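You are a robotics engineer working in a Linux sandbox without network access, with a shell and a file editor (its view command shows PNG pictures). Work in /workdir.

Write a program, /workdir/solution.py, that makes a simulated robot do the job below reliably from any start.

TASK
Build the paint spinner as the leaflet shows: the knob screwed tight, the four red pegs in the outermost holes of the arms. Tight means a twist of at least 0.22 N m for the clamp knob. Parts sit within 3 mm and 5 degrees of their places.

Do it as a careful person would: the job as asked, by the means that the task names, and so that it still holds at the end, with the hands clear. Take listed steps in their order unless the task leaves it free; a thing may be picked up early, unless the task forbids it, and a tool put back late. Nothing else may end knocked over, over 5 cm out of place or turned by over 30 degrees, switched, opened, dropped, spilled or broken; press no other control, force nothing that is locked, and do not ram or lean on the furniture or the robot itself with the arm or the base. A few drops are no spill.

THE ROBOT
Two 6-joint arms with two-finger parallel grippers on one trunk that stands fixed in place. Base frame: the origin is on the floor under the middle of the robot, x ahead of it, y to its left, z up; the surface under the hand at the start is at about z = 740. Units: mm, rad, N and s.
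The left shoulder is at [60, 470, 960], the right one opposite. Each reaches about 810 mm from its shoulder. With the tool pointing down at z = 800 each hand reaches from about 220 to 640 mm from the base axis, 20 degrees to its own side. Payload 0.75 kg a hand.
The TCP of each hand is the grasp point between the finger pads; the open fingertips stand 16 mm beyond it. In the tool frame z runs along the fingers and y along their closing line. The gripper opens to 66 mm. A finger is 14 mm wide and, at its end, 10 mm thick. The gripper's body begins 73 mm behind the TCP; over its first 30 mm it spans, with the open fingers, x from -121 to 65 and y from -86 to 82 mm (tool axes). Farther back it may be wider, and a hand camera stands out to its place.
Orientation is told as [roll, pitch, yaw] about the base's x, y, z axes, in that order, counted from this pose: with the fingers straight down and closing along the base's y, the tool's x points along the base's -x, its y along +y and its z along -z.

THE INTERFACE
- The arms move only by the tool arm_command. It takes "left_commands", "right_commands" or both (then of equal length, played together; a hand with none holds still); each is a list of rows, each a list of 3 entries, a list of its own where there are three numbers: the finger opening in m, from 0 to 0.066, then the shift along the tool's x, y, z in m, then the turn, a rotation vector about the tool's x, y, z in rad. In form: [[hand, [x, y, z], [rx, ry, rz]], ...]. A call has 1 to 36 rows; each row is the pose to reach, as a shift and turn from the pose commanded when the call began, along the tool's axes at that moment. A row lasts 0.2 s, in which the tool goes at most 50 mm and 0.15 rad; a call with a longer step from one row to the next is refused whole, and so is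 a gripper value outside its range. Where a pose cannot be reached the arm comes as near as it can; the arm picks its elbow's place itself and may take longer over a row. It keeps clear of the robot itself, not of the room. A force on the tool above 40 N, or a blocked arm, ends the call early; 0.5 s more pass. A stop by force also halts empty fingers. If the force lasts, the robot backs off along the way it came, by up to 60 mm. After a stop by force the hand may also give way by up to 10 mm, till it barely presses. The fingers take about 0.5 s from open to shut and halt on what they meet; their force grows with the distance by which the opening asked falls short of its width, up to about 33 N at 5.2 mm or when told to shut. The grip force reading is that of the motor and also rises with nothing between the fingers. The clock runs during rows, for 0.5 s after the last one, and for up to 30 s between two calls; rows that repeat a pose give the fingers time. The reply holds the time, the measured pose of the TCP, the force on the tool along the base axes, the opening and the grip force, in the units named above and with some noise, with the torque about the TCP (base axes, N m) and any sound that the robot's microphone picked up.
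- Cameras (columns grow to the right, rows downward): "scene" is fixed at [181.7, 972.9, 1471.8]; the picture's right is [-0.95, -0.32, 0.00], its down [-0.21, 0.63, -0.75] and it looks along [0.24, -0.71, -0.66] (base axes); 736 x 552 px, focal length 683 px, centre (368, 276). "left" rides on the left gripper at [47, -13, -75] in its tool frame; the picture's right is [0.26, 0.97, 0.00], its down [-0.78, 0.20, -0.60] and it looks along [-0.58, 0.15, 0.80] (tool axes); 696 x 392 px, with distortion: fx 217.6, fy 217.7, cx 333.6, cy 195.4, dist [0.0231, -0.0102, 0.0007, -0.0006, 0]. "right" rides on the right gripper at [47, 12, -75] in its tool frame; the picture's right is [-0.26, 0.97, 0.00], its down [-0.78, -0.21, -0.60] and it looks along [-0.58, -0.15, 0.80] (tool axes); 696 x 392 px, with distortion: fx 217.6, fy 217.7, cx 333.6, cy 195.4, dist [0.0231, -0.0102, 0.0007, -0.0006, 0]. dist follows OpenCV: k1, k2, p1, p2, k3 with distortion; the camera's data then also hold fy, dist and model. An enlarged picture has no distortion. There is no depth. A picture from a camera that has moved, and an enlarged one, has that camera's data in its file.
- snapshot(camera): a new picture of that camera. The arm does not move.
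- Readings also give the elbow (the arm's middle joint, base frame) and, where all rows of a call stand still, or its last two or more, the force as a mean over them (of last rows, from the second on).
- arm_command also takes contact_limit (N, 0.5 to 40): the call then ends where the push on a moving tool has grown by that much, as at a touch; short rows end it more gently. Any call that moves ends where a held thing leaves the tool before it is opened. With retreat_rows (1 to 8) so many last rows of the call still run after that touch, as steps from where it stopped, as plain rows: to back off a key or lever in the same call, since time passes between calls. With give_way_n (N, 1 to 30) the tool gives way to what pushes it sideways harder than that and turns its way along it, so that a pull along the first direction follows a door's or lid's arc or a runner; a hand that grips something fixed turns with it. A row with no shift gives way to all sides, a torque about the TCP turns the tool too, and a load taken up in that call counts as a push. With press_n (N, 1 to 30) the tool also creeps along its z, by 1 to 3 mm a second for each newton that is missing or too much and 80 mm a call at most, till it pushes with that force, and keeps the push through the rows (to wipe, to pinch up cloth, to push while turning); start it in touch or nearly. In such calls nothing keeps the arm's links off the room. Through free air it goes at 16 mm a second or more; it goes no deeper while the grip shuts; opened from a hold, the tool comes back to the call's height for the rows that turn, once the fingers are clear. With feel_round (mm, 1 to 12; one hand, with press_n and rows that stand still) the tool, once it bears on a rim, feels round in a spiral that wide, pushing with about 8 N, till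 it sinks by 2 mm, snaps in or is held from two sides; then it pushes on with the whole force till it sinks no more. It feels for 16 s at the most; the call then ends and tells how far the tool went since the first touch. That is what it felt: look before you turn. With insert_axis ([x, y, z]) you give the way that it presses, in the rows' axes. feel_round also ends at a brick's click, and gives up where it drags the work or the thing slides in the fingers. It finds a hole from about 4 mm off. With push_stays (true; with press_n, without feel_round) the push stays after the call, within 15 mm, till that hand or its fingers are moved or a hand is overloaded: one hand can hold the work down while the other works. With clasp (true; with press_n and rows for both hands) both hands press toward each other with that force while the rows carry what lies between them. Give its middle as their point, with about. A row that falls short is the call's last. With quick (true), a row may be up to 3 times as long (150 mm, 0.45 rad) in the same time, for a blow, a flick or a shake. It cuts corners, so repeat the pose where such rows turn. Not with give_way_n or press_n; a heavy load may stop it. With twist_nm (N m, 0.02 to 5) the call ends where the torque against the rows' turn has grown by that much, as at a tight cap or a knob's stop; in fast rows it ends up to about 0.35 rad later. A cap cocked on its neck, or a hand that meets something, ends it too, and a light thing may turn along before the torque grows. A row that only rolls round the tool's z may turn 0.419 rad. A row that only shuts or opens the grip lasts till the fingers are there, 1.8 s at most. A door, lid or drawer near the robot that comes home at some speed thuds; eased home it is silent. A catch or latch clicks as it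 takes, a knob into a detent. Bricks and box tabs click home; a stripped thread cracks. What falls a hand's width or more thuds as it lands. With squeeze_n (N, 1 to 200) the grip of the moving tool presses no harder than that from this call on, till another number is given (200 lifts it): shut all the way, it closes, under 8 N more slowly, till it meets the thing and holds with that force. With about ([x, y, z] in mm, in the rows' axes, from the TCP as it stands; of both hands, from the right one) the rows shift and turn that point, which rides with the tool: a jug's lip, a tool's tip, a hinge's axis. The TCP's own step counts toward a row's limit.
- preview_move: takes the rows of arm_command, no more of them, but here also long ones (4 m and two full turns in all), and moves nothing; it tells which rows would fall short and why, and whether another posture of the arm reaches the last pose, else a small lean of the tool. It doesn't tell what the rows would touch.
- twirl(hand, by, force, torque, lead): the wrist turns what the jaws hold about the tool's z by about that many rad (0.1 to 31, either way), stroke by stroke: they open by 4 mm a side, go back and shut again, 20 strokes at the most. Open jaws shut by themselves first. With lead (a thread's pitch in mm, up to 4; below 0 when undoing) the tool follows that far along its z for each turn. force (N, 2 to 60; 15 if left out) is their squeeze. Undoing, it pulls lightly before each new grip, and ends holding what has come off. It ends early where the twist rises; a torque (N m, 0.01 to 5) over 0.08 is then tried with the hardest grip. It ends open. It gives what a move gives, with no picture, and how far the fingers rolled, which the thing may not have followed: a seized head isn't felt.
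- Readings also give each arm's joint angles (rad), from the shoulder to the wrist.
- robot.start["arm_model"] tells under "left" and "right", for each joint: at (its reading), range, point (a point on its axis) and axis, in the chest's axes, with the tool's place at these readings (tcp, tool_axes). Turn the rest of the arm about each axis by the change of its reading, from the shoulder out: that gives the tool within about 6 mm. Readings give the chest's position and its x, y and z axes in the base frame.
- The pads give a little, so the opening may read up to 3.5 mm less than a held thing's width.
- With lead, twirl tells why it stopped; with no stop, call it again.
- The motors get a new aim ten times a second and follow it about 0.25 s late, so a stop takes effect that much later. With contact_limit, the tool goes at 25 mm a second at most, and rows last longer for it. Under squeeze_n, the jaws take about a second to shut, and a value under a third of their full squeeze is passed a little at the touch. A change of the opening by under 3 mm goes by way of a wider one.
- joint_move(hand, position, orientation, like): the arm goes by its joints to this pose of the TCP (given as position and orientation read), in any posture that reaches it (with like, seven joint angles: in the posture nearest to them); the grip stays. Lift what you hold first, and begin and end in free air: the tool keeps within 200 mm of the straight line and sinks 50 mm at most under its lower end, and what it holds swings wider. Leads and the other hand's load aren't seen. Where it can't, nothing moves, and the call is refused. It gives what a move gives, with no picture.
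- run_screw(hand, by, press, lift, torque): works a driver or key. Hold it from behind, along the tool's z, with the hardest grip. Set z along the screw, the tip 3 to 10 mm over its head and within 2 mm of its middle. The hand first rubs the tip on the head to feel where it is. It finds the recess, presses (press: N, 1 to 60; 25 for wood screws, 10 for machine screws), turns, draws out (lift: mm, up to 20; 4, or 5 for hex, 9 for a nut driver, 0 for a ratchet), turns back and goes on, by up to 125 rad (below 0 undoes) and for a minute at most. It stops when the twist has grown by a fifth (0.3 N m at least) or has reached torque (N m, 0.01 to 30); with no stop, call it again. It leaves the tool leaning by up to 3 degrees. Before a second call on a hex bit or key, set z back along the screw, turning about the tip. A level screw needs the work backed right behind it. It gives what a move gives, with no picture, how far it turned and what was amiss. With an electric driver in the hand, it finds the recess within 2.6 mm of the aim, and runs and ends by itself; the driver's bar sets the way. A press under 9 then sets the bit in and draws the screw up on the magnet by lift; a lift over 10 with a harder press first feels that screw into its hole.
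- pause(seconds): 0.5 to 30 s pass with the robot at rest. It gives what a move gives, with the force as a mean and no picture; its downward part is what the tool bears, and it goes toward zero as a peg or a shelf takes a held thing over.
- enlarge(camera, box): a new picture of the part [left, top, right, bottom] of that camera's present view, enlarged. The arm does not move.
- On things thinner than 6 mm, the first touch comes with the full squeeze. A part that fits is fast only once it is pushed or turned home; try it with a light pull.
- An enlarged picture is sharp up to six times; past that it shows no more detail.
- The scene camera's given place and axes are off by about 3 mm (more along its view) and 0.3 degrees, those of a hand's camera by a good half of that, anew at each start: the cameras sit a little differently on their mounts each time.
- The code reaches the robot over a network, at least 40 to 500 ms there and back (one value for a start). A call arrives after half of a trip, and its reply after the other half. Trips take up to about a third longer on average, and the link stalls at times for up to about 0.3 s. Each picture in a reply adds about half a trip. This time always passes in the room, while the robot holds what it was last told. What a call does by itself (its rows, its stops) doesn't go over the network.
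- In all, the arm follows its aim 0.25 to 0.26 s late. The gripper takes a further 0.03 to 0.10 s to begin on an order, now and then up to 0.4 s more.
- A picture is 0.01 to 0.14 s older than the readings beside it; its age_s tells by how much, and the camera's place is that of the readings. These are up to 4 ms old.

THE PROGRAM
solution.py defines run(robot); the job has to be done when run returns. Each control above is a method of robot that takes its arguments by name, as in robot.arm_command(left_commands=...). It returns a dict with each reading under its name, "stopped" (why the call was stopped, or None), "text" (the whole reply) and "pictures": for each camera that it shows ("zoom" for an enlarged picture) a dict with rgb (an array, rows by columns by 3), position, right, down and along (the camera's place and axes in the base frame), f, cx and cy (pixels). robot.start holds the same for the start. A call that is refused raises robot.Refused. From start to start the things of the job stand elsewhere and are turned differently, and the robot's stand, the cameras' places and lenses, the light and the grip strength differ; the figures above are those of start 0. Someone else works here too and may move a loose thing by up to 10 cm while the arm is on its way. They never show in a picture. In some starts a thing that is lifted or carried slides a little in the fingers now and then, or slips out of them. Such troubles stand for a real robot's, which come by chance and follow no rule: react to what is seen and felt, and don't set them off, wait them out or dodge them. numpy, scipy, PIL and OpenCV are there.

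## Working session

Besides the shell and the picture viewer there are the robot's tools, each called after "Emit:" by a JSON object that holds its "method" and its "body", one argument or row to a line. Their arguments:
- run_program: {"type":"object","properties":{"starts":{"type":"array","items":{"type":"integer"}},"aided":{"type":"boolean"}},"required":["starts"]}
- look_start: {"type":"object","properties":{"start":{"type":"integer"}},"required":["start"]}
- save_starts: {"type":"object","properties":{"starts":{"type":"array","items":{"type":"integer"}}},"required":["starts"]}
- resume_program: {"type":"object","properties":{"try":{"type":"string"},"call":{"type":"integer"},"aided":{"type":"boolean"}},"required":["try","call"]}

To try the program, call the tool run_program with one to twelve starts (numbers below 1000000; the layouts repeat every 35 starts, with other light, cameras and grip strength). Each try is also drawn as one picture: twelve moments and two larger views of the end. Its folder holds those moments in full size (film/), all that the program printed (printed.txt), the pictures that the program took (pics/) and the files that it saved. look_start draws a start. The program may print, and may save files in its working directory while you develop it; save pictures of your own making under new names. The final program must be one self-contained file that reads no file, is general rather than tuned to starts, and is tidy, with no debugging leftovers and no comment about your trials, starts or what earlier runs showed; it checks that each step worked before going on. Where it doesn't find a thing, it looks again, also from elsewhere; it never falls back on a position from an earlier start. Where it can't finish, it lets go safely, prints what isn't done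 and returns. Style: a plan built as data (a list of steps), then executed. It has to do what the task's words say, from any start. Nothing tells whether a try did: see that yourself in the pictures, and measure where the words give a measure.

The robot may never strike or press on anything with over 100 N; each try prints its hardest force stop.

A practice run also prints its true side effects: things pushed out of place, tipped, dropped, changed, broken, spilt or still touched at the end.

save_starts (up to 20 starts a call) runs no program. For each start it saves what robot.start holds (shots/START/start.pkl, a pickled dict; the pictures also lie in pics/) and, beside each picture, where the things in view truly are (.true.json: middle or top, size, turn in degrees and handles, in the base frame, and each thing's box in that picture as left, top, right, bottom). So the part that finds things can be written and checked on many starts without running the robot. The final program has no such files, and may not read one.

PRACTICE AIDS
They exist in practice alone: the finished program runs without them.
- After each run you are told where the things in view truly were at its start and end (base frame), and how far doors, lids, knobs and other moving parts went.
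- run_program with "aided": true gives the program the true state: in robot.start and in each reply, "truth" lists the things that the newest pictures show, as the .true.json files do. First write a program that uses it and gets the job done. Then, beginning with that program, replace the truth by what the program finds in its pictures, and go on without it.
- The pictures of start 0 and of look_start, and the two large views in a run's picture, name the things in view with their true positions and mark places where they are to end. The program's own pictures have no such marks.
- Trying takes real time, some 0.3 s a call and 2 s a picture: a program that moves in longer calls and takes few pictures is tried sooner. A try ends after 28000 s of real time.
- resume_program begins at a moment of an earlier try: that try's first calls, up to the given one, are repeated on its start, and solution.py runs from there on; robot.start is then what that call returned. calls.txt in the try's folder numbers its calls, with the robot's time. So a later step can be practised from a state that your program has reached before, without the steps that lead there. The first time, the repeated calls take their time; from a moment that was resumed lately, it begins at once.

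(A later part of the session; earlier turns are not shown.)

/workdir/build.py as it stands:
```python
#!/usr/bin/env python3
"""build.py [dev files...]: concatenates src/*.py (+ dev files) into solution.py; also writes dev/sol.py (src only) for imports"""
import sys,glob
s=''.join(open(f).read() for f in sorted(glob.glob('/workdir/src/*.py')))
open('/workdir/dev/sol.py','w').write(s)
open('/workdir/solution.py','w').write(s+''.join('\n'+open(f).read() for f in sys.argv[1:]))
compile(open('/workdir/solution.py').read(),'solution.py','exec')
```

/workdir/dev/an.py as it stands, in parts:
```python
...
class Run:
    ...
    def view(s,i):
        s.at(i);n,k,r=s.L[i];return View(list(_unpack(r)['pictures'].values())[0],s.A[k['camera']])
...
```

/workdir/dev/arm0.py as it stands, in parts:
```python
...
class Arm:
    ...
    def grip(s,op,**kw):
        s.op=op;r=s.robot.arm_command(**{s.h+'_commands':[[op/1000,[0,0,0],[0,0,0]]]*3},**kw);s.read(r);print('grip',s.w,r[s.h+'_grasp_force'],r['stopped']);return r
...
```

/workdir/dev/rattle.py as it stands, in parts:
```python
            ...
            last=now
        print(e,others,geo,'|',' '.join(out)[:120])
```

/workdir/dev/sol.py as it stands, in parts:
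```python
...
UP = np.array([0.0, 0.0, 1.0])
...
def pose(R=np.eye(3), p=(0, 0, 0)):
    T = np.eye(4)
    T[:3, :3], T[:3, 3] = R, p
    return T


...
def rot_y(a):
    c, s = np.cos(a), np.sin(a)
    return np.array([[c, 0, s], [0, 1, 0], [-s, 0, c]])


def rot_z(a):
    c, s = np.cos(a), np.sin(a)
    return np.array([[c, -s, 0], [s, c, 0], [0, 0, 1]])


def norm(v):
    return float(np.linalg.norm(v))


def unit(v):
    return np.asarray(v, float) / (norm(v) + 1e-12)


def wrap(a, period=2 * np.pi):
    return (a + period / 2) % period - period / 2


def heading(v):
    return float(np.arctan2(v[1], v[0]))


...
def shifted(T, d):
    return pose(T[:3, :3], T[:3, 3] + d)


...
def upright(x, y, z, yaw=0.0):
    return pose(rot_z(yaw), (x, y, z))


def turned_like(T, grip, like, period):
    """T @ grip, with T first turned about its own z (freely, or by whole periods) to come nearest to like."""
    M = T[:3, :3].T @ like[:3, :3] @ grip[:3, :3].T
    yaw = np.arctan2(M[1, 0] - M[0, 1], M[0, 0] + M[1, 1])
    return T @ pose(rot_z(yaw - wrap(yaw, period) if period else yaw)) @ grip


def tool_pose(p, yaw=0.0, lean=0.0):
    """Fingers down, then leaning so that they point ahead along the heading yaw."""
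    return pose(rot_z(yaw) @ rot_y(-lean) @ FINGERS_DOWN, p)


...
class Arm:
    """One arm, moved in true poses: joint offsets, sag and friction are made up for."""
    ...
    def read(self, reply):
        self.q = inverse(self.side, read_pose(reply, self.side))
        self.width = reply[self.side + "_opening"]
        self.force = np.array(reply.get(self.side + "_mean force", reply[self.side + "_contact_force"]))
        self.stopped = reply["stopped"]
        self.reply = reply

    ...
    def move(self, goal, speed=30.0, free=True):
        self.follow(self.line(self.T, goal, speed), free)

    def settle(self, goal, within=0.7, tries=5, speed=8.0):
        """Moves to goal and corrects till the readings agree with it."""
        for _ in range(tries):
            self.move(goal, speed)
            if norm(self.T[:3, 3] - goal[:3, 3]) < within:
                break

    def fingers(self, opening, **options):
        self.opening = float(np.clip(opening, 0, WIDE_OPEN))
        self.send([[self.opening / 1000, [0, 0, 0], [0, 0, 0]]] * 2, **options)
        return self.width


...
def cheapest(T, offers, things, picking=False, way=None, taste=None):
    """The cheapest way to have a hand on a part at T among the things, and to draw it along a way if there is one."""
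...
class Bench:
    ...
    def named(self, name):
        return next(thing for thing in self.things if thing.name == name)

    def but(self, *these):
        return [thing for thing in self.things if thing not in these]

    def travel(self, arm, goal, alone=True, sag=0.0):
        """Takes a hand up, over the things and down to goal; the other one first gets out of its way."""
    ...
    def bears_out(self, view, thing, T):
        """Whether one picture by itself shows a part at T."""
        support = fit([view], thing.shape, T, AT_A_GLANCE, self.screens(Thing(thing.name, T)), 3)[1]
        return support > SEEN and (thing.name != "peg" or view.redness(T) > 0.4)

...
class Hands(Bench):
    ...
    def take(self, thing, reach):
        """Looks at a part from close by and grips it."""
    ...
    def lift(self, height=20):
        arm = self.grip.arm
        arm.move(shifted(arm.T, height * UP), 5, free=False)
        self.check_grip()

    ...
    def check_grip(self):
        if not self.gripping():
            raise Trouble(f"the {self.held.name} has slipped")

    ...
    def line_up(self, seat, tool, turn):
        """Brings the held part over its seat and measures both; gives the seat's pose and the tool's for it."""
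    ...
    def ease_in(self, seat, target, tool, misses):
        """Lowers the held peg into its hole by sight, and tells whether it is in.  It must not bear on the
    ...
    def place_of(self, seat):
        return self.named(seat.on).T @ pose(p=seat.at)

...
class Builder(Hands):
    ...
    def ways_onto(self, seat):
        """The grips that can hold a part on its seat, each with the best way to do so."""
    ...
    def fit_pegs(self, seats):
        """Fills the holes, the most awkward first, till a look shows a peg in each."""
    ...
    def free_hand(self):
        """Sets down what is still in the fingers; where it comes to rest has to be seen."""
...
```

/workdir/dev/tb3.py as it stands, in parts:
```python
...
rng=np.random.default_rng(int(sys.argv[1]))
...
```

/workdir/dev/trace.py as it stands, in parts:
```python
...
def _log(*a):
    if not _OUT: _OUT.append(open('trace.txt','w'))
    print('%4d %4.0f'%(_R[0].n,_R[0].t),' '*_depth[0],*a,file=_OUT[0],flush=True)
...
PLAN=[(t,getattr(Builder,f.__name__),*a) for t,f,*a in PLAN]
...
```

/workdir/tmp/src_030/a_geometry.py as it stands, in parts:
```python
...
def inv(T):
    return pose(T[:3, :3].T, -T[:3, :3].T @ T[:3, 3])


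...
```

```bash
cd /workdir; cat > dev/extra.py <<'EOF'


# ---- dev: extra practice once the job is done
_GENTLE=[0];_fingers=Arm.fingers
def _fing(self,opening,**k):
    if _GENTLE[0] and opening==0 and not k: k=dict(squeeze_n=2)
    return _fingers(self,opening,**k)
Arm.fingers=_fing
def _state(self):
    return [(t['centre'],t['tilt']) for t in (self.robot.truth or []) if t['name']=='carrier peg']
def _out(self,peg,by):
    arm=self.grip.arm;arm.fingers(0,squeeze_n=3)
    for _ in range(4): arm.move(shifted(arm.T,by/4*UP),1.5,free=False)
    arm.fingers(0,squeeze_n=200)
def _retake(self,seat):
    peg=min((t for t in self.things if t.name=='peg'),key=lambda t:norm(t.at-self.place_of(seat)[:3,3]));peg.loose=True
    reach=min(self.ways_onto(seat).values(),key=lambda e:e.cost+3*abs(e.grip.lean));_GENTLE[0]=1
    try: self.take(peg,reach)
    finally: _GENTLE[0]=0
    _out(self,peg,16);return peg,reach
def _extra(self,seats):
    global ACROSS,LIGHT_GRIP
    _log('NATURAL DONE',_state(self));print('natural done at',self.robot.t,_state(self))
    if getattr(self,'extra',0): return
    self.extra=1;rng=np.random.default_rng(int(self.robot.start['left_position'][0]*10))
    if self.robot.t>1900: return
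    try:
        seat=seats[rng.integers(4)];peg,reach=_retake(self,seat);grip=self.grip
        V=[(-1.5,1),(1.5,3),(-1.5,3),(1.5,1),(-1.5,1),(1.5,3)];V=[V[k] for k in rng.permutation(6)]
        for ACROSS,LIGHT_GRIP in V:
            parent=self.named(seat.on);goal=self.place_of(seat);hole=goal[:3,3]
            r=cheapest(goal,{grip:0.0},self.but(parent,peg),taste=functools.partial(peg_sight,hole,unit(hole-parent.at)))
            _log('VARIANT',ACROSS,LIGHT_GRIP)
            target,tool=self.line_up(seat,r.tool,np.eye(4))
            if self.ease_in(seat,target,tool,[]): _log('check_seated rehearsal');_out(self,peg,14)
            self.lift(12)
        ACROSS,LIGHT_GRIP=1.5,1;_log('VARIANT',ACROSS,LIGHT_GRIP)
        c=self.named('hub').at;arm=grip.arm;a=heading(self.named('blue arm').T[:3,0])+np.pi/4;a=heading(arm.T[:3,3]-c)+wrap(a-heading(arm.T[:3,3]-c),np.pi/2)
        T=turned_like(upright(*(c+78*rot_z(a)[:,0])[:2],800),inv(self.in_hand),tool_pose((0,0,0),a),0.0)
        self.travel(arm,shifted(T,70*UP));arm.settle(shifted(T,35*UP),2,2);arm.move(T@pose(rot_y(rng.choice([-.12,.12]))),4)
        _log('INJECT');arm.fingers(24);self.robot.pause(seconds=2);arm.fingers(0);arm.move(shifted(arm.T,60*UP),6);self.check_grip()
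    except (Trouble,self.robot.Refused) as e: _log('extra:',e)
    ACROSS,LIGHT_GRIP=1.5,1
    for _ in range(4):
        try: self.free_hand();self.fit_pegs(seats);break
        except (Trouble,self.robot.Refused) as e:
            _log('extra:',e)
            if 'out of reach' in str(e) or self.robot.t>2300: break
    _log('EXTRA DONE',_state(self))
PLAN.insert(len(PLAN)-1,('extra',_extra,PLAN[-2][2]))
EOF
./build.py dev/rec.py dev/trace.py dev/extra.py; python -c "import solution; print(len(solution.PLAN))"; cp -r src tmp/src_031
```

```text
12
```

Emit:
{"method": "run_program", "body": {
  "starts": [36,37,41,77,48,49,50,53,54,56],
  "aided": true
}}

```text
start 36: the program ran to its end; ended at 2079 s after 1348 calls; force stops 0; side effects: none; picture: runs/031_start36/film.png
truly, at the start (base frame, mm): spinner foot middle [544.0, 8.0, 777.0], turned -71.0 degrees; splash bowl middle [443.0, 351.0, 788.0], turned 139.0 degrees; ball bearing middle [292.0, 18.0, 751.0], turned -176.0 degrees; spinner hub middle [283.0, -53.0, 772.0], turned 151.0 degrees; blue spinner arm middle [404.0, -86.0, 752.0], turned 89.0 degrees; orange spinner arm middle [487.0, -312.0, 752.0], turned -102.0 degrees; carrier peg middle [281.0, -231.0, 766.0], turned -34.0 degrees; carrier peg middle [370.0, -290.0, 766.0], turned 91.0 degrees; carrier peg middle [621.0, -313.0, 766.0], turned -45.0 degrees; carrier peg middle [563.0, -332.0, 766.0], turned 46.0 degrees; clamp knob middle [683.0, -190.0, 749.0], turned 27.0 degrees; spinner board middle [448.0, 95.0, 743.0], turned -90.0 degrees; peg holder middle [553.0, -195.0, 753.0], turned -90.0 degrees; spinner leaflet middle [745.0, 95.0, 873.0], turned -90.0 degrees
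truly, at the end (base frame, mm): splash bowl middle [440.0, 192.0, 810.0], turned 142.0 degrees; spinner hub middle [441.0, 193.0, 812.0], turned 173.0 degrees; blue spinner arm middle [441.0, 193.0, 822.0], turned 84.0 degrees; orange spinner arm middle [441.0, 193.0, 822.0], turned -7.0 degrees; carrier peg middle [513.0, 250.0, 780.0], turned -166.0 degrees; carrier peg middle [432.0, 101.0, 837.0], turned 73.0 degrees; carrier peg middle [449.0, 227.0, 780.0], turned -115.0 degrees; carrier peg middle [406.0, 234.0, 780.0], turned 176.0 degrees; clamp knob middle [441.0, 193.0, 837.0], turned 67.0 degrees; teal t-shirt middle [300.0, -745.0, 762.0]
natural done at 1602.1 [([520.0, 146.0, 837.0], 0), ([396.0, 112.0, 837.0], 0), ([361.0, 238.0, 837.0], 0), ([484.0, 273.0, 837.0], 0)]

start 37: the program ran to its end; ended at 1770 s after 1224 calls; force stops 0; side effects: none; picture: runs/031_start37/film.png
truly, at the start (base frame, mm): spinner foot middle [461.0, 156.0, 777.0], turned -143.0 degrees; splash bowl middle [404.0, 420.0, 788.0], turned -174.0 degrees; ball bearing middle [580.0, 24.0, 751.0], turned -77.0 degrees; spinner hub middle [323.0, -84.0, 772.0], turned 146.0 degrees; blue spinner arm middle [418.0, -145.0, 752.0], turned -90.0 degrees; orange spinner arm middle [428.0, -314.0, 751.0], turned -10.0 degrees; carrier peg middle [359.0, -214.0, 766.0], turned -136.0 degrees; carrier peg middle [345.0, 72.0, 766.0], turned 126.0 degrees; carrier peg middle [484.0, -33.0, 766.0], turned 62.0 degrees; carrier peg middle [272.0, -211.0, 766.0], turned -98.0 degrees; clamp knob middle [468.0, -214.0, 755.0], turned -101.0 degrees; spinner board middle [448.0, 145.0, 743.0], turned -90.0 degrees; peg holder middle [553.0, -145.0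, 753.0], turned -90.0 degrees
truly, at the end (base frame, mm): spinner foot middle [456.0, 196.0, 777.0], turned -147.0 degrees; splash bowl middle [455.0, 196.0, 810.0], turned 158.0 degrees; spinner hub middle [455.0, 197.0, 812.0], turned 146.0 degrees; blue spinner arm middle [455.0, 197.0, 822.0], turned 145.0 degrees; orange spinner arm middle [455.0, 197.0, 822.0], turned 57.0 degrees; carrier peg middle [405.0, 120.0, 837.0], turned -114.0 degrees; carrier peg middle [531.0, 145.0, 837.0], turned 111.0 degrees; carrier peg middle [379.0, 249.0, 837.0], turned -134.0 degrees; carrier peg middle [506.0, 274.0, 837.0], turned -61.0 degrees; clamp knob middle [455.0, 197.0, 837.0], turned -138.0 degrees; teal t-shirt middle [300.0, -695.0, 762.0]
natural done at 1384.6 [([405.0, 120.0, 837.0], 0), ([531.0, 145.0, 837.0], 0), ([379.0, 249.0, 837.0], 0), ([506.0, 274.0, 837.0], 0)]

start 41: the program ran to its end; ended at 1858 s after 1253 calls; force stops 0; side effects: none; picture: runs/031_start41/film.png
truly, at the start (base frame, mm): spinner foot middle [534.0, 224.0, 777.0], turned -28.0 degrees; splash bowl middle [557.0, 485.0, 788.0], turned -90.0 degrees; ball bearing middle [340.0, -63.0, 751.0], turned 42.0 degrees; spinner hub middle [672.0, -207.0, 772.0], turned 60.0 degrees; blue spinner arm middle [468.0, -95.0, 752.0], turned -90.0 degrees; orange spinner arm middle [523.0, -95.0, 752.0], turned -90.0 degrees; carrier peg middle [421.0, 2.0, 766.0], turned -3.0 degrees; carrier peg middle [386.0, 176.0, 766.0], turned 103.0 degrees; carrier peg middle [523.0, 72.0, 766.0], turned 134.0 degrees; carrier peg middle [603.0, 109.0, 766.0], turned -90.0 degrees; clamp knob middle [470.0, 63.0, 755.0], turned -77.0 degrees; spinner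 board middle [498.0, 195.0, 743.0], turned -90.0 degrees; peg holder middle [603.0, -95.0, 753.0], turned -90.0 degrees
truly, at the end (base frame, mm): spinner foot middle [401.0, 217.0, 777.0], turned -27.0 degrees; splash bowl middle [402.0, 216.0, 810.0], turned -113.0 degrees; spinner hub middle [401.0, 217.0, 812.0], turned 69.0 degrees; blue spinner arm middle [401.0, 217.0, 822.0], turned 70.0 degrees; orange spinner arm middle [401.0, 217.0, 822.0], turned -21.0 degrees; carrier peg middle [315.0, 249.0, 837.0], turned -99.0 degrees; carrier peg middle [487.0, 185.0, 837.0], turned -119.0 degrees; carrier peg middle [432.0, 303.0, 837.0], turned -25.0 degrees; carrier peg middle [370.0, 131.0, 837.0], turned -104.0 degrees; clamp knob middle [401.0, 217.0, 837.0], turned -124.0 degrees; teal t-shirt middle [350.0, -645.0, 762.0]
put the bowl on the foot: the left hand was stopped: stopped in row 10 (left hand): the held thing left the tool; the commanded pose is now the measured one
natural done at 1473.5 [([318.0, 255.0, 837.0], 0), ([485.0, 179.0, 837.0], 0), ([438.0, 301.0, 837.0], 0), ([364.0, 133.0, 837.0], 0)]

start 77: the program ran to its end; ended at 1692 s after 1186 calls; force stops 0; side effects: none; picture: runs/031_start77/film.png
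truly, at the start (base frame, mm): spinner foot middle [319.0, 322.0, 777.0], turned -49.0 degrees; splash bowl middle [413.0, 621.0, 788.0], turned -124.0 degrees; ball bearing middle [377.0, 174.0, 751.0], turned 9.0 degrees; spinner hub middle [438.0, -211.0, 766.0], turned 41.0 degrees; blue spinner arm middle [286.0, -148.0, 752.0], turned 93.0 degrees; orange spinner arm middle [473.0, 5.0, 752.0], turned -90.0 degrees; carrier peg middle [383.0, -118.0, 766.0], turned -58.0 degrees; carrier peg middle [476.0, 144.0, 766.0], turned 117.0 degrees; carrier peg middle [467.0, -128.0, 766.0], turned 45.0 degrees; carrier peg middle [509.0, -154.0, 766.0], turned 150.0 degrees; clamp knob middle [278.0, 143.0, 755.0], turned -33.0 degrees; spinner board middle [448.0, 295.0, 743.0], turned -90.0 degrees; peg holder middle [553.0, 5.0, 753.0], turned -90.0 degrees; spinner leaflet middle [745.0, 295.0, 873.0], turned -90.0 degrees
truly, at the end (base frame, mm): splash bowl middle [334.0, 278.0, 810.0], turned -172.0 degrees; spinner hub middle [333.0, 278.0, 812.0], turned -2.0 degrees; blue spinner arm middle [333.0, 278.0, 822.0], turned 89.0 degrees; orange spinner arm middle [334.0, 278.0, 822.0], turned 179.0 degrees; carrier peg middle [425.0, 276.0, 837.0], turned -13.0 degrees; carrier peg middle [241.0, 279.0, 837.0], turned 18.0 degrees; carrier peg middle [332.0, 186.0, 837.0], turned 146.0 degrees; carrier peg middle [334.0, 370.0, 837.0], turned -123.0 degrees; clamp knob middle [333.0, 278.0, 837.0], turned -125.0 degrees; teal t-shirt middle [300.0, -545.0, 762.0]; spinner board middle [448.0, 295.0, 743.0], turned -90.0 degrees
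stand the foot within reach: something has been moved
natural done at 1309.3 [([426.0, 285.0, 837.0], 0), ([243.0, 270.0, 837.0], 0), ([343.0, 186.0, 837.0], 0), ([326.0, 369.0, 837.0], 0)]

start 48: the program ran to its end; ended at 2153 s after 1206 calls; force stops 0; side effects: none; picture: runs/031_start48/film.png
truly, at the start (base frame, mm): spinner foot middle [443.0, 90.0, 777.0], turned -90.0 degrees; splash bowl middle [413.0, 334.0, 788.0], turned 75.0 degrees; ball bearing middle [339.0, -29.0, 751.0], turned -164.0 degrees; spinner hub middle [284.0, -297.0, 772.0], turned -105.0 degrees; blue spinner arm middle [437.0, -198.0, 752.0], turned -90.0 degrees; orange spinner arm middle [647.0, -277.0, 750.0], turned -111.0 degrees; carrier peg middle [490.0, -329.0, 766.0], turned -132.0 degrees; carrier peg middle [281.0, -206.0, 766.0], turned -32.0 degrees; carrier peg middle [389.0, -52.0, 766.0], turned 26.0 degrees; carrier peg middle [618.0, -112.0, 766.0], turned 172.0 degrees; clamp knob middle [332.0, -110.0, 755.0], turned -67.0 degrees; spinner board middle [448.0, 95.0, 743.0], turned -90.0 degrees; peg holder middle [553.0, -195.0, 753.0], turned -90.0 degrees; spinner leaflet middle [745.0, 98.0, 873.0], turned -89.0 degrees
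truly, at the end (base frame, mm): splash bowl middle [455.0, 191.0, 810.0], turned 66.0 degrees; spinner hub middle [456.0, 192.0, 812.0], turned -100.0 degrees; blue spinner arm middle [456.0, 192.0, 822.0], turned -99.0 degrees; orange spinner arm middle [456.0, 192.0, 822.0], turned -11.0 degrees; carrier peg middle [470.0, 283.0, 837.0], turned 163.0 degrees; carrier peg middle [441.0, 102.0, 837.0], turned 31.0 degrees; carrier peg middle [546.0, 175.0, 837.0], turned 145.0 degrees; carrier peg middle [365.0, 209.0, 837.0], turned 178.0 degrees; clamp knob middle [456.0, 192.0, 837.0], turned -124.0 degrees; teal t-shirt middle [300.0, -745.0, 762.0]
natural done at 1715.1 [([484.0, 279.0, 837.0], 0), ([426.0, 105.0, 837.0], 0), ([542.0, 160.0, 837.0], 0), ([368.0, 223.0, 837.0], 0)]

start 49: the program ran to its end; ended at 2248 s after 1456 calls; force stops 0; side effects: none; picture: runs/031_start49/film.png
truly, at the start (base frame, mm): spinner foot middle [387.0, 181.0, 777.0], turned 12.0 degrees; splash bowl middle [453.0, 439.0, 788.0], turned 1.0 degrees; ball bearing middle [416.0, -240.0, 751.0], turned 62.0 degrees; spinner hub middle [326.0, -299.0, 771.0], turned -156.0 degrees; blue spinner arm middle [468.0, -145.0, 752.0], turned -90.0 degrees; orange spinner arm middle [549.0, -321.0, 750.0], turned -15.0 degrees; carrier peg middle [546.0, -139.0, 766.0], turned -163.0 degrees; carrier peg middle [536.0, 35.0, 766.0], turned 19.0 degrees; carrier peg middle [339.0, -137.0, 766.0], turned 24.0 degrees; carrier peg middle [665.0, -159.0, 766.0], turned 93.0 degrees; clamp knob middle [400.0, -122.0, 755.0], turned -102.0 degrees; spinner board middle [498.0, 145.0, 743.0], turned -90.0 degrees; peg holder middle [603.0, -145.0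, 753.0], turned -90.0 degrees
truly, at the end (base frame, mm): splash bowl middle [388.0, 180.0, 810.0], turned -38.0 degrees; spinner hub middle [387.0, 180.0, 812.0], turned -124.0 degrees; blue spinner arm middle [387.0, 180.0, 822.0], turned 57.0 degrees; orange spinner arm middle [387.0, 181.0, 822.0], turned 146.0 degrees; carrier peg middle [338.0, 103.0, 837.0], turned 76.0 degrees; carrier peg middle [464.0, 130.0, 837.0], turned -30.0 degrees; carrier peg middle [310.0, 231.0, 837.0], turned -4.0 degrees; carrier peg middle [436.0, 258.0, 837.0], turned 137.0 degrees; clamp knob middle [387.0, 180.0, 837.0], turned -164.0 degrees; teal t-shirt middle [350.0, -695.0, 762.0]
put the bowl on the foot: the left hand was stopped: stopped in row 22 (left hand): the arm was blocked; the commanded pose is now the measured one
lay the blue arm on the hub: the left hand was stopped: stopped in row 9 (left hand): the held thing left the tool; the commanded pose is now the measured one
natural done at 1735.6 [([347.0, 98.0, 837.0], 0), ([469.0, 138.0, 837.0], 0), ([305.0, 222.0, 837.0], 0), ([428.0, 263.0, 837.0], 0)]

start 50: the program ran to its end; ended at 1773 s after 1263 calls; force stops 0; side effects: none; picture: runs/031_start50/film.png
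truly, at the start (base frame, mm): spinner foot middle [564.0, 223.0, 777.0], turned -140.0 degrees; splash bowl middle [458.0, 514.0, 788.0], turned -32.0 degrees; ball bearing middle [399.0, -210.0, 751.0], turned 148.0 degrees; spinner hub middle [338.0, -101.0, 772.0], turned 48.0 degrees; blue spinner arm middle [326.0, -268.0, 752.0], turned 95.0 degrees; orange spinner arm middle [558.0, -92.0, 752.0], turned -88.0 degrees; carrier peg middle [437.0, 20.0, 766.0], turned 136.0 degrees; carrier peg middle [452.0, -63.0, 766.0], turned -152.0 degrees; carrier peg middle [646.0, -242.0, 766.0], turned 115.0 degrees; carrier peg middle [418.0, -56.0, 766.0], turned -102.0 degrees; clamp knob middle [597.0, -353.0, 749.0], turned -27.0 degrees; spinner board middle [493.0, 155.0, 743.0], turned -89.0 degrees; peg holder middle [602.0, -133.0, 753.0], turned -89.0 degrees
truly, at the end (base frame, mm): splash bowl middle [459.0, 194.0, 810.0], turned -69.0 degrees; spinner hub middle [459.0, 194.0, 812.0], turned 40.0 degrees; blue spinner arm middle [459.0, 194.0, 822.0], turned -139.0 degrees; orange spinner arm middle [459.0, 194.0, 822.0], turned -50.0 degrees; carrier peg middle [518.0, 124.0, 837.0], turned 119.0 degrees; carrier peg middle [448.0, 122.0, 780.0], turned -118.0 degrees; carrier peg middle [529.0, 254.0, 837.0], turned 153.0 degrees; carrier peg middle [401.0, 265.0, 837.0], turned 145.0 degrees; clamp knob middle [459.0, 194.0, 837.0], turned -68.0 degrees; teal t-shirt middle [350.0, -695.0, 762.0]
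put the pegs in the outermost holes: the fingers do not get round the peg
natural done at 1423.0 [([531.0, 137.0, 837.0], 0), ([403.0, 120.0, 837.0], 0), ([514.0, 267.0, 837.0], 0), ([386.0, 250.0, 837.0], 0)]

start 53: the program ran to its end; ended at 1662 s after 1222 calls; force stops 0; side effects: none; picture: runs/031_start53/film.png
truly, at the start (base frame, mm): spinner foot middle [400.0, 351.0, 777.0], turned -170.0 degrees; splash bowl middle [406.0, 599.0, 788.0], turned -90.0 degrees; ball bearing middle [429.0, -83.0, 751.0], turned -57.0 degrees; spinner hub middle [291.0, 118.0, 772.0], turned -38.0 degrees; blue spinner arm middle [469.0, 69.0, 752.0], turned -65.0 degrees; orange spinner arm middle [477.0, 227.0, 752.0], turned 10.0 degrees; carrier peg middle [284.0, 258.0, 766.0], turned 133.0 degrees; carrier peg middle [345.0, 198.0, 766.0], turned -97.0 degrees; carrier peg middle [571.0, 136.0, 766.0], turned -160.0 degrees; carrier peg middle [305.0, -39.0, 766.0], turned -40.0 degrees; clamp knob middle [357.0, -139.0, 755.0], turned -102.0 degrees; peg holder middle [553.0, 5.0, 753.0], turned -90.0 degrees; spinner board middle [448.0, 295.0, 743.0], turned -90.0 degrees; spinner leaflet middle [744.0, 289.0, 873.0], turned -90.0 degrees
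truly, at the end (base frame, mm): splash bowl middle [352.0, 244.0, 810.0], turned -144.0 degrees; spinner hub middle [353.0, 245.0, 812.0], turned -84.0 degrees; blue spinner arm middle [353.0, 245.0, 822.0], turned -83.0 degrees; orange spinner arm middle [353.0, 245.0, 822.0], turned -173.0 degrees; carrier peg middle [364.0, 153.0, 837.0], turned 142.0 degrees; carrier peg middle [444.0, 256.0, 837.0], turned -139.0 degrees; carrier peg middle [341.0, 336.0, 837.0], turned -117.0 degrees; carrier peg middle [261.0, 234.0, 837.0], turned -48.0 degrees; clamp knob middle [353.0, 245.0, 837.0], turned -154.0 degrees; teal t-shirt middle [300.0, -545.0, 762.0]; spinner board middle [448.0, 295.0, 743.0], turned -90.0 degrees
natural done at 1247.3 [([379.0, 156.0, 837.0], 0), ([442.0, 270.0, 837.0], 0), ([327.0, 333.0, 837.0], 0), ([265.0, 220.0, 837.0], 0)]

start 54: the program ran to its end; ended at 2204 s after 1245 calls; force stops 0; side effects: none; picture: runs/031_start54/film.png
truly, at the start (base frame, mm): spinner foot middle [512.0, 75.0, 777.0], turned 153.0 degrees; splash bowl middle [415.0, 368.0, 788.0], turned -123.0 degrees; ball bearing middle [276.0, -55.0, 751.0], turned 173.0 degrees; spinner hub middle [288.0, -124.0, 772.0], turned 104.0 degrees; blue spinner arm middle [418.0, -195.0, 752.0], turned -90.0 degrees; orange spinner arm middle [477.0, -332.0, 752.0], turned 86.0 degrees; carrier peg middle [401.0, -22.0, 766.0], turned -124.0 degrees; carrier peg middle [581.0, -364.0, 760.0], turned 30.0 degrees; carrier peg middle [614.0, -107.0, 766.0], turned 93.0 degrees; carrier peg middle [364.0, -64.0, 766.0], turned -72.0 degrees; clamp knob middle [324.0, -240.0, 755.0], turned -10.0 degrees; spinner board middle [448.0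, 95.0, 743.0], turned -90.0 degrees; peg holder middle [553.0, -195.0, 753.0], turned -90.0 degrees; spinner leaflet middle [745.0, 95.0, 873.0], turned -90.0 degrees
truly, at the end (base frame, mm): splash bowl middle [345.0, 172.0, 810.0], turned -152.0 degrees; spinner hub middle [345.0, 172.0, 812.0], turned 62.0 degrees; blue spinner arm middle [345.0, 172.0, 822.0], turned -117.0 degrees; orange spinner arm middle [345.0, 172.0, 822.0], turned 151.0 degrees; carrier peg middle [243.0, 175.0, 780.0], turned -153.0 degrees; carrier peg middle [387.0, 254.0, 837.0], turned -14.0 degrees; carrier peg middle [303.0, 90.0, 837.0], turned 74.0 degrees; carrier peg middle [264.0, 216.0, 837.0], turned -80.0 degrees; clamp knob middle [345.0, 172.0, 837.0], turned -21.0 degrees; teal t-shirt middle [300.0, -745.0, 762.0]
natural done at 1556.0 [([264.0, 215.0, 837.0], 0), ([386.0, 254.0, 837.0], 0), ([304.0, 89.0, 837.0], 0), ([426.0, 129.0, 837.0], 0)]

start 56: the program ran to its end; ended at 2095 s after 1365 calls; force stops 0; side effects: none; picture: runs/031_start56/film.png
truly, at the start (base frame, mm): spinner foot middle [443.0, 190.0, 777.0], turned -90.0 degrees; splash bowl middle [473.0, 441.0, 788.0], turned -163.0 degrees; ball bearing middle [329.0, 233.0, 751.0], turned -116.0 degrees; spinner hub middle [406.0, 70.0, 772.0], turned 92.0 degrees; blue spinner arm middle [418.0, -95.0, 752.0], turned -90.0 degrees; orange spinner arm middle [469.0, -47.0, 752.0], turned 95.0 degrees; carrier peg middle [657.0, -128.0, 760.0], turned -177.0 degrees; carrier peg middle [360.0, -207.0, 766.0], turned -25.0 degrees; carrier peg middle [536.0, 30.0, 766.0], turned -1.0 degrees; carrier peg middle [314.0, -29.0, 766.0], turned -30.0 degrees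; clamp knob middle [354.0, -157.0, 755.0], turned 107.0 degrees; spinner board middle [448.0, 195.0, 743.0], turned -90.0 degrees; peg holder middle [553.0, -95.0, 753.0], turned -90.0 degrees
truly, at the end (base frame, mm): splash bowl middle [338.0, 232.0, 810.0], turned 163.0 degrees; spinner hub middle [338.0, 231.0, 812.0], turned 46.0 degrees; blue spinner arm middle [338.0, 231.0, 822.0], turned 47.0 degrees; orange spinner arm middle [338.0, 231.0, 822.0], turned 136.0 degrees; carrier peg middle [401.0, 299.0, 837.0], turned 90.0 degrees; carrier peg middle [275.0, 164.0, 837.0], turned 104.0 degrees; carrier peg middle [272.0, 295.0, 837.0], turned 95.0 degrees; carrier peg middle [404.0, 168.0, 837.0], turned -145.0 degrees; clamp knob middle [338.0, 231.0, 837.0], turned -12.0 degrees; teal t-shirt middle [300.0, -645.0, 762.0]
natural done at 1318.8 [([374.0, 315.0, 837.0], 0), ([301.0, 146.0, 837.0], 0), ([254.0, 269.0, 837.0], 0), ([422.0, 194.0, 837.0], 0)]
```

```bash
cd /workdir/dev
python - <<'EOF'
import re
s=open('rattle.py').read()
s=s.replace("print(e,others,geo,","V=[l.split()[3:] for l in tr if 'VARIANT' in l and int(l.split()[0])<=e];print(e,'/'.join(V[-1]) if V else 'nat',others,geo,")
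open('rattle.py','w').write(s)
EOF
python rattle.py '031_*' > ../tmp/rat31.txt 2>&1; cut -c1-135 ../tmp/rat31.txt | sed 's/ sight/ s/; s/ steep/ st/; s/ lean / l/; s/ 0\/92//g'
```

```text
== 031_start36
708 nat 0 j3 0.87 s   89 st 30 l 8 | 10/93 7/93t1 7/92t2
733 nat 0 j3 0.88 s   91 st 30 l 8 | 11/91 11/91 10/92 5/91 3/91 1/91 1/91 0/91 0/91
828 nat 1 j3 1.54 s   87 st 31 l 9 | 10/93 7/92 4/92 1/92 1/92
923 nat 2 j3 1.88 s   87 st 30 l 8 | 11/93 8/93t1 4/93t1 2/93 2/93 0/93 0/93
1012 nat 2 j3 1.29 s  -99 st 16 l 9 | 11/91 11/93 11/92 8/92 5/92 1/92 0/93 0/93
1044 nat 2 j3 1.28 s -100 st 16 l10 | 11/92 10/92 10/92 7/92 4/92 4/92 2/92 -2/92t2 -1/92t1
1111 -1.5/1 1 j3 1.46 s    2 st 19 l 6 | 9/91 7/91 5/91 2/91
1144 1.5/3 1 j3 1.36 s  -86 st 19 l 6 | 9/92 9/92 6/92*9 3/92 1/92
1173 -1.5/1 1 j3 1.46 s    4 st 19 l 5 | 10/93 6/93 3/93 1/93
1202 1.5/3 1 j3 1.38 s  -86 st 19 l 6 | 10/92 6/93 2/93
1226 1.5/1 1 j3 1.40 s  -87 st 20 l 5 | 11/93 11/92 8/91 5/91 2/91 0/91
1256 -1.5/3 1 j3 1.50 s    4 st 19 l 6 | 11/93 8/93 6/93 3/93 1/93
== 031_start37
617 nat 0 j3 0.75 s   90 st 29 l 7 | 6/91t2 7/92t2 9/92 9/92 8/92 3/92 -3/92t2
706 nat 1 j3 1.86 s  -89 st 22 l 0 | 10/91 6/90t3 6/90t3
731 nat 1 j3 1.86 s  -90 st 23 l 0 | 11/93 11/92 10/91 7/91t1 7/93
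750 nat 1 j3 1.86 s  -91 st 23 l 0 | 9/92t1 7/92 5/91 2/91 0/91
837 nat 2 j3 1.52 s   86 st 29 l 8 | 10/92 8/92 5/92 1/92 1/91
927 nat 3 j3 1.32 s  -90 st 21 l 2 | 10/92 9/92 11/92 10/92 7/92 4/92 2/92 1/92
983 -1.5/1 3 j3 1.89 s -180 st 24 l 2 | 8/92t1 6/92t1 5/92t1
1007 1.5/3 3 j3 1.86 s  -90 st 21 l 1 | 11/93 11/92 9/91 6/92t2 6/92t2 *8
1026 1.5/1 3 j3 1.86 s  -90 st 21 l 1 | 10/92 6/92 3/92
1052 -1.5/1 3 j3 1.81 s -178 st 20 l 3 | 10/92 10/92 9/90t1 9/92*6 5/92 3/92
1080 1.5/3 3 j3 1.84 s  -86 st 19 l 5 | 10/93 10/93 7/91 4/91t1 2/92
1107 -1.5/3 3 j3 1.77 s -175 st 18 l 6 | 11/92 11/93 11/93 10/92 8/91 5/91 3/91 1/91
1179 1.5/1 3 j3 1.86 s  -88 st 22 l 0 | 10/93 10/93 10/93 7/92t1 7/92t1
1198 1.5/1 3 j3 1.85 s  -87 st 22 l 1 | 10/92 7/92 4/92 1/92 1/92
== 031_start41
743 nat 0 j3 1.23 s  -75 st 23 l 1 | 9/90t2 9/90t1 11/91 9/93 7/92 4/93 2/92 1/92
799 nat 1 j3 2.11 s   87 st 30 l 8 | 11/91 11/92 8/92 6/92 2/92 2/93 0/93 0/93
862 nat 2 j3 1.92 s   85 st 38 l17 | 10/90 8/91t1 7/91t2 *34
885 nat 2 j3 1.90 s   80 st 38 l18 | 10/93 6/92 3/92 1/92
945 nat 3 j3 1.60 s  -87 st 16 l 9 | 8/92 4/93 3/93 1/92 1/92
1007 -1.5/1 3 j3 1.19 s   -1 st 22 l 2 | 8/90t2 11/93 11/95 11/94 5/93 1/93 -1/92t1 2/92 -1/92t1
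1044 1.5/3 3 j3 1.22 s  -74 st 20 l 4 | 11/91 11/91 8/91t1 8/91t2
1064 -1.5/1 3 j3 1.11 s    0 st 19 l 5 | 11/91 11/90 9/90t1 9/90t2
1086 1.5/3 3 j3 1.21 s  -74 st 20 l 4 | 11/90 8/90t2 8/90t2
1106 -1.5/3 3 j3 1.12 s   -0 st 20 l 4 | 10/93 6/92 3/92
1131 1.5/1 3 j3 1.19 s  -74 st 16 l 8 | 11/91 10/91 10/92 9/92 4/92 0/93
1208 1.5/1 3 j3 1.25 s   88 st 31 l 9 | 11/93 10/93 6/92 3/93 2/93 1/92
== 031_start48
639 nat 0 j3 0.82 s   91 st 29 l 8 | 8/91t2 6/92 2/92 2/92
729 nat 1 j3 1.89 s   89 st 29 l 9 | 10/91 8/92 5/91 2/92 2/92 0/91 0/91
823 nat 1 j3 1.42 s   87 st 29 l 8 | 11/93 11/92 8/93 6/93 2/93
914 nat 2 j3 1.69 s  -79 st 29 l 8 | 11/93 10/92 7/92 5/91 2/92 2/92
978 1.5/3 3 j3 1.56 s  -92 st 22 l 0 | 11/92 9/92 7/92 5/92 1/92
1008 1.5/1 3 j3 1.54 s  -87 st 21 l 1 | 11/92 8/92 6/92 2/91 0/91
1032 -1.5/1 3 j3 1.58 s    2 st 22 l 1 | 9/93 7/92t1 7/93t1
1053 -1.5/3 3 j3 1.58 s    2 st 22 l 1 | 9/93 7/92 4/92 2/92
1080 1.5/3 3 j3 1.57 s  -88 st 22 l 0 | 11/93 10/92 9/93 7/93 3/92 1/93
1106 -1.5/1 3 j3 1.61 s    1 st 22 l 1 | 11/92 11/93 9/92 7/92 4/92 2/92
1176 1.5/1 3 j3 1.61 s  -88 st 22 l 0 | 11/93 9/92 6/92 4/92 1/92 1/92
== 031_start49
794 nat 0 j3 1.16 s  -81 st 15 l 9 | 10/93 6/92 3/92
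891 nat 1 j3 2.06 s  107 st 22 l 0 | 10/93 8/92 5/92 2/92 2/93
985 nat 2 j3 1.65 s   86 st 29 l 8 | 11/93 9/93 6/92 4/92 1/92 1/91 0/91 0/91
1078 nat 3 j3 1.60 s  -99 st 15 l 9 | 11/92 9/92 6/93 4/93 1/93 1/93 0/93 0/93
1136 1.5/1 3 j3 1.49 s   89 st 22 l 1 | 10/93 9/92 6/92 4/92 1/92
1163 1.5/3 3 j3 1.49 s   91 st 21 l 1 | 10/92 7/91 5/92 2/92
1193 -1.5/1 3 j3 1.52 s    2 st 22 l 0 | 11/94 9/93 6/93 4/92 1/92
1226 1.5/3 3 j3 1.51 s   92 st 22 l 1 | 11/91 10/92 5/91 3/91 1/91
1253 -1.5/3 3 j3 1.53 s   -0 st 22 l 1 | 11/91 11/93 8/91 7/92t1 5/92 2/92
1289 -1.5/1 3 j3 1.55 s    3 st 22 l 0 | 11/92 10/92 6/92 3/92 1/92
1426 1.5/1 3 j3 1.71 s   87 st 29 l 9 | 11/91 7/92 5/91 2/91 2/91 0/91 0/91
== 031_start50
686 nat 0 j3 0.83 s   87 st 29 l 8 | 11/92 10/92 9/91t1 11/92 7/93 6/93 3/93 1/93 1/92
751 nat 1 j3 1.82 s   86 st 36 l17 | 10/92 7/92 4/92 1/91 1/92
839 nat 2 j3 1.55 s   88 st 29 l 8 | 11/92 11/91 8/91 5/92 1/92 1/92
978 nat 3 j3 1.38 s  -88 st 22 l 0 | 11/93 10/92 7/92 5/93 2/92 1/92 1/92
1042 -1.5/3 3 j3 1.40 s -179 st 21 l 2 | 9/91 7/92 4/92 2/92
1067 -1.5/1 3 j3 1.41 s -177 st 20 l 2 | 11/92 8/91 6/91 3/91 0/91
1099 1.5/3 3 j3 1.38 s   95 st 20 l 3 | 11/92 10/92 7/92 5/93 3/92 1/92
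1132 -1.5/1 3 j3 1.44 s -177 st 20 l 3 | 11/92 11/92 9/91 6/91 3/91 0/90
1165 1.5/3 3 j3 1.38 s   94 st 20 l 3 | 10/93 10/91 7/91 4/92 2/92
1193 1.5/1 3 j3 1.38 s   92 st 20 l 3 | 11/92 9/92 7/92 4/92 1/92
== 031_start53
686 nat 0 j3 1.70 s   88 st 28 l 8 | 11/92 11/92 10/91 9/92 7/92 4/92 1/92 1/92
739 nat 1 j3 2.21 s   89 st 28 l 8 | 11/91 8/91t1 5/91t3 5/92t3
764 nat 1 j3 2.22 s   91 st 28 l 8 | 10/93t1 6/92 3/92 3/92 2/92 0/91 0/91
811 nat 2 j3 1.68 s  -88 st 20 l 1 | 10/91 11/91 10/91 9/91t1 9/92 7/91 3/92 -1/91 1/92
881 nat 3 j3 2.31 s  -77 st 28 l 8 | 10/92 7/92 3/92 0/93 0/93
938 -1.5/3 3 j3 1.58 s    3 st 20 l 2 | 11/93 11/92 6/92 4/92 2/92 0/93
967 1.5/1 3 j3 1.60 s   92 st 21 l 1 | 11/91 11/91 11/92 7/93 4/93 1/93
997 -1.5/1 3 j3 1.58 s    3 st 20 l 2 | 11/91 11/93 10/93 10/94 6/93 4/93 2/93 0/93
1026 1.5/3 3 j3 1.58 s   93 st 19 l 3 | 11/93 8/92t1 6/92t1 3/92 0/91
1055 -1.5/1 3 j3 1.56 s    6 st 19 l 3 | 9/93 4/93 3/93
1086 1.5/3 3 j3 1.58 s   93 st 19 l 3 | 10/94 10/93 6/92 3/91 1/92
1157 1.5/1 3 j3 1.61 s   92 st 21 l 1 | 9/92 8/91t1 5/91t3 5/92t3 *31 *27 *23
1183 1.5/1 3 j3 1.64 s   98 st 21 l 0 | 11/92 11/93 9/93 5/93 2/93 0/93 0/93 0/93 0/93
== 031_start54
622 nat 0 j3 1.33 s   93 st 29 l 9 | 11/91 8/92 5/91 2/91 2/92
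674 nat 1 j3 2.15 s   92 st 30 l10 | 9/93 7/93 4/93 1/93 1/93 0/93 0/93
770 nat 2 j3 1.73 s   89 st 30 l 9 | 9/92 7/92 4/92 2/92 2/92
860 nat 3 j3 1.73 s  -92 st 15 l 9 | 10/93 10/93 8/93 4/92 2/92 0/91 -1/92t1 0/93 0/93
919 1.5/3 3 j3 1.33 s  -87 st 22 l 1 | 10/90 8/92t1 8/91t1
943 -1.5/1 3 j3 1.31 s    4 st 22 l 1 | 11/91 7/91t2 7/91t3
958 -1.5/1 3 j3 1.22 s    8 st 19 l 5 | 9/92 4/91 3/91
983 -1.5/3 2 j3 1.10 s   12 st 15 l10 | 10/93 9/93 6/92 3/92 2/92
1017 1.5/1 2 j3 1.32 s  -80 st 15 l10 | 10/92 8/92 5/92 3/92 1/92
1050 1.5/3 2 j3 1.32 s  -78 st 15 l10 | 11/92 10/91 7/91 5/91 2/91
1209 1.5/1 2 j3 2.13 s  101 st 23 l 1 | 9/92 6/92 4/92 2/92 2/92
== 031_start56
530 nat 0 j3 1.55 s  -76 st 24 l 1 | 10/94 8/94t1 5/92 2/92 2/92
595 nat 1 j3 2.31 s   88 st 37 l16 | 11/94 10/94 10/94 7/92t1 7/93t1
616 nat 1 j3 2.31 s   88 st 37 l16 | 11/93 11/92 10/92 7/91t2 6/91t2
637 nat 1 j3 2.31 s   88 st 37 l17 | 11/92 10/91t1 10/92t1
654 nat 1 j3 2.32 s   88 st 37 l16 | 10/92 7/93 4/93 1/93 1/93 0/93 0/93
747 nat 2 j3 1.95 s   86 st 31 l 9 | 11/92 10/93 8/93t1 5/92 2/93 1/93 1/92
841 nat 3 j3 1.89 s  -85 st 16 l10 | 11/94 10/93 10/93 7/91 4/92 1/91 1/91 0/91 0/91
898 1.5/3 3 j3 2.08 s  -98 st 24 l 0 | 11/93 11/93 9/92 6/92 3/92 2/92 1/92
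926 -1.5/1 3 j3 2.11 s   -4 st 23 l 1 | 10/94 10/94 7/93 5/93 2/93 -1/92
952 1.5/3 3 j3 2.15 s  -96 st 24 l 1 | 10/93 10/93 10/93 10/94 10/93 10/92 8/92 4/91 1/92
981 -1.5/3 3 j3 2.15 s  177 st 25 l 2 | 10/91 8/91 5/91 3/91 1/91
1011 -1.5/1 3 j3 2.16 s  178 st 25 l 2 | 9/92 7/92 4/92 1/92
1042 1.5/1 3 j3 2.19 s  -93 st 25 l 2 | 10/94 8/92t1 5/93 3/93 1/93
1114 1.5/1 3 j3 2.18 s  -90 st 24 l 1 | 10/92 7/91t2 7/91t2 *21 *47 *999
1137 1.5/1 2 j3 2.17 s  -90 st 24 l 0 | 11/92 10/92 7/92t2 7/92t2 *5
1156 1.5/1 2 j3 2.17 s  -90 st 24 l 0 | 10/93 7/92t1 7/92t1
1177 1.5/1 2 j3 2.17 s  -89 st 24 l 0 | 11/92 8/92 5/92 2/92 1/92
1332 1.5/1 3 j3 2.25 s  -98 st 17 l 8 | 10/94 9/93 7/93 5/93 2/93 0/93
== 031_start77
557 nat 0 j3 2.30 s   91 st 21 l 1 | 10/91 7/91t2 7/91t2
584 nat 0 j3 2.31 s   93 st 21 l 0 | 10/93 7/92t1 7/92t2
609 nat 0 j3 2.32 s   95 st 22 l 0 | 10/92 8/92 5/91 3/91 3/91
687 nat 1 j3 1.75 s  -92 st 22 l 0 | 11/91 11/91 11/92 10/93 6/93 3/93 0/93 0/93
772 nat 2 j3 1.93 s   86 st 28 l 8 | 11/90 11/91 10/92 9/93 8/94t1 8/93t1
794 nat 2 j3 1.92 s   85 st 28 l 8 | 11/91 9/92 7/92 4/92 1/92 0/91 0/91 0/91
876 nat 3 j3 2.26 s  -90 st 21 l 0 | 11/92 9/93 6/92 4/91 0/91 0/91 0/91
929 1.5/3 3 j3 2.33 s   91 st 22 l 1 | 10/92 8/91t1 5/92*58 3/92
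961 1.5/3 3 j3 2.34 s   89 st 22 l 1 | 11/92 9/92 6/92 3/92 1/92
990 -1.5/1 3 j3 2.34 s  179 st 22 l 1 | 11/92 8/92 5/92 2/92
1017 -1.5/1 3 j3 2.29 s -174 st 18 l 5 | 10/93 8/92 4/92 2/92
1044 -1.5/3 3 j3 2.27 s -178 st 16 l 7 | 10/93 8/92t1 6/92*22 3/92 1/92
1075 1.5/1 3 j3 2.26 s  100 st 13 l12 | 9/92 6/91 3/91 1/92
1148 1.5/1 3 j3 2.40 s   87 st 28 l 8 | 11/93 11/93 10/92 7/91 5/92 1/92 1/92
```

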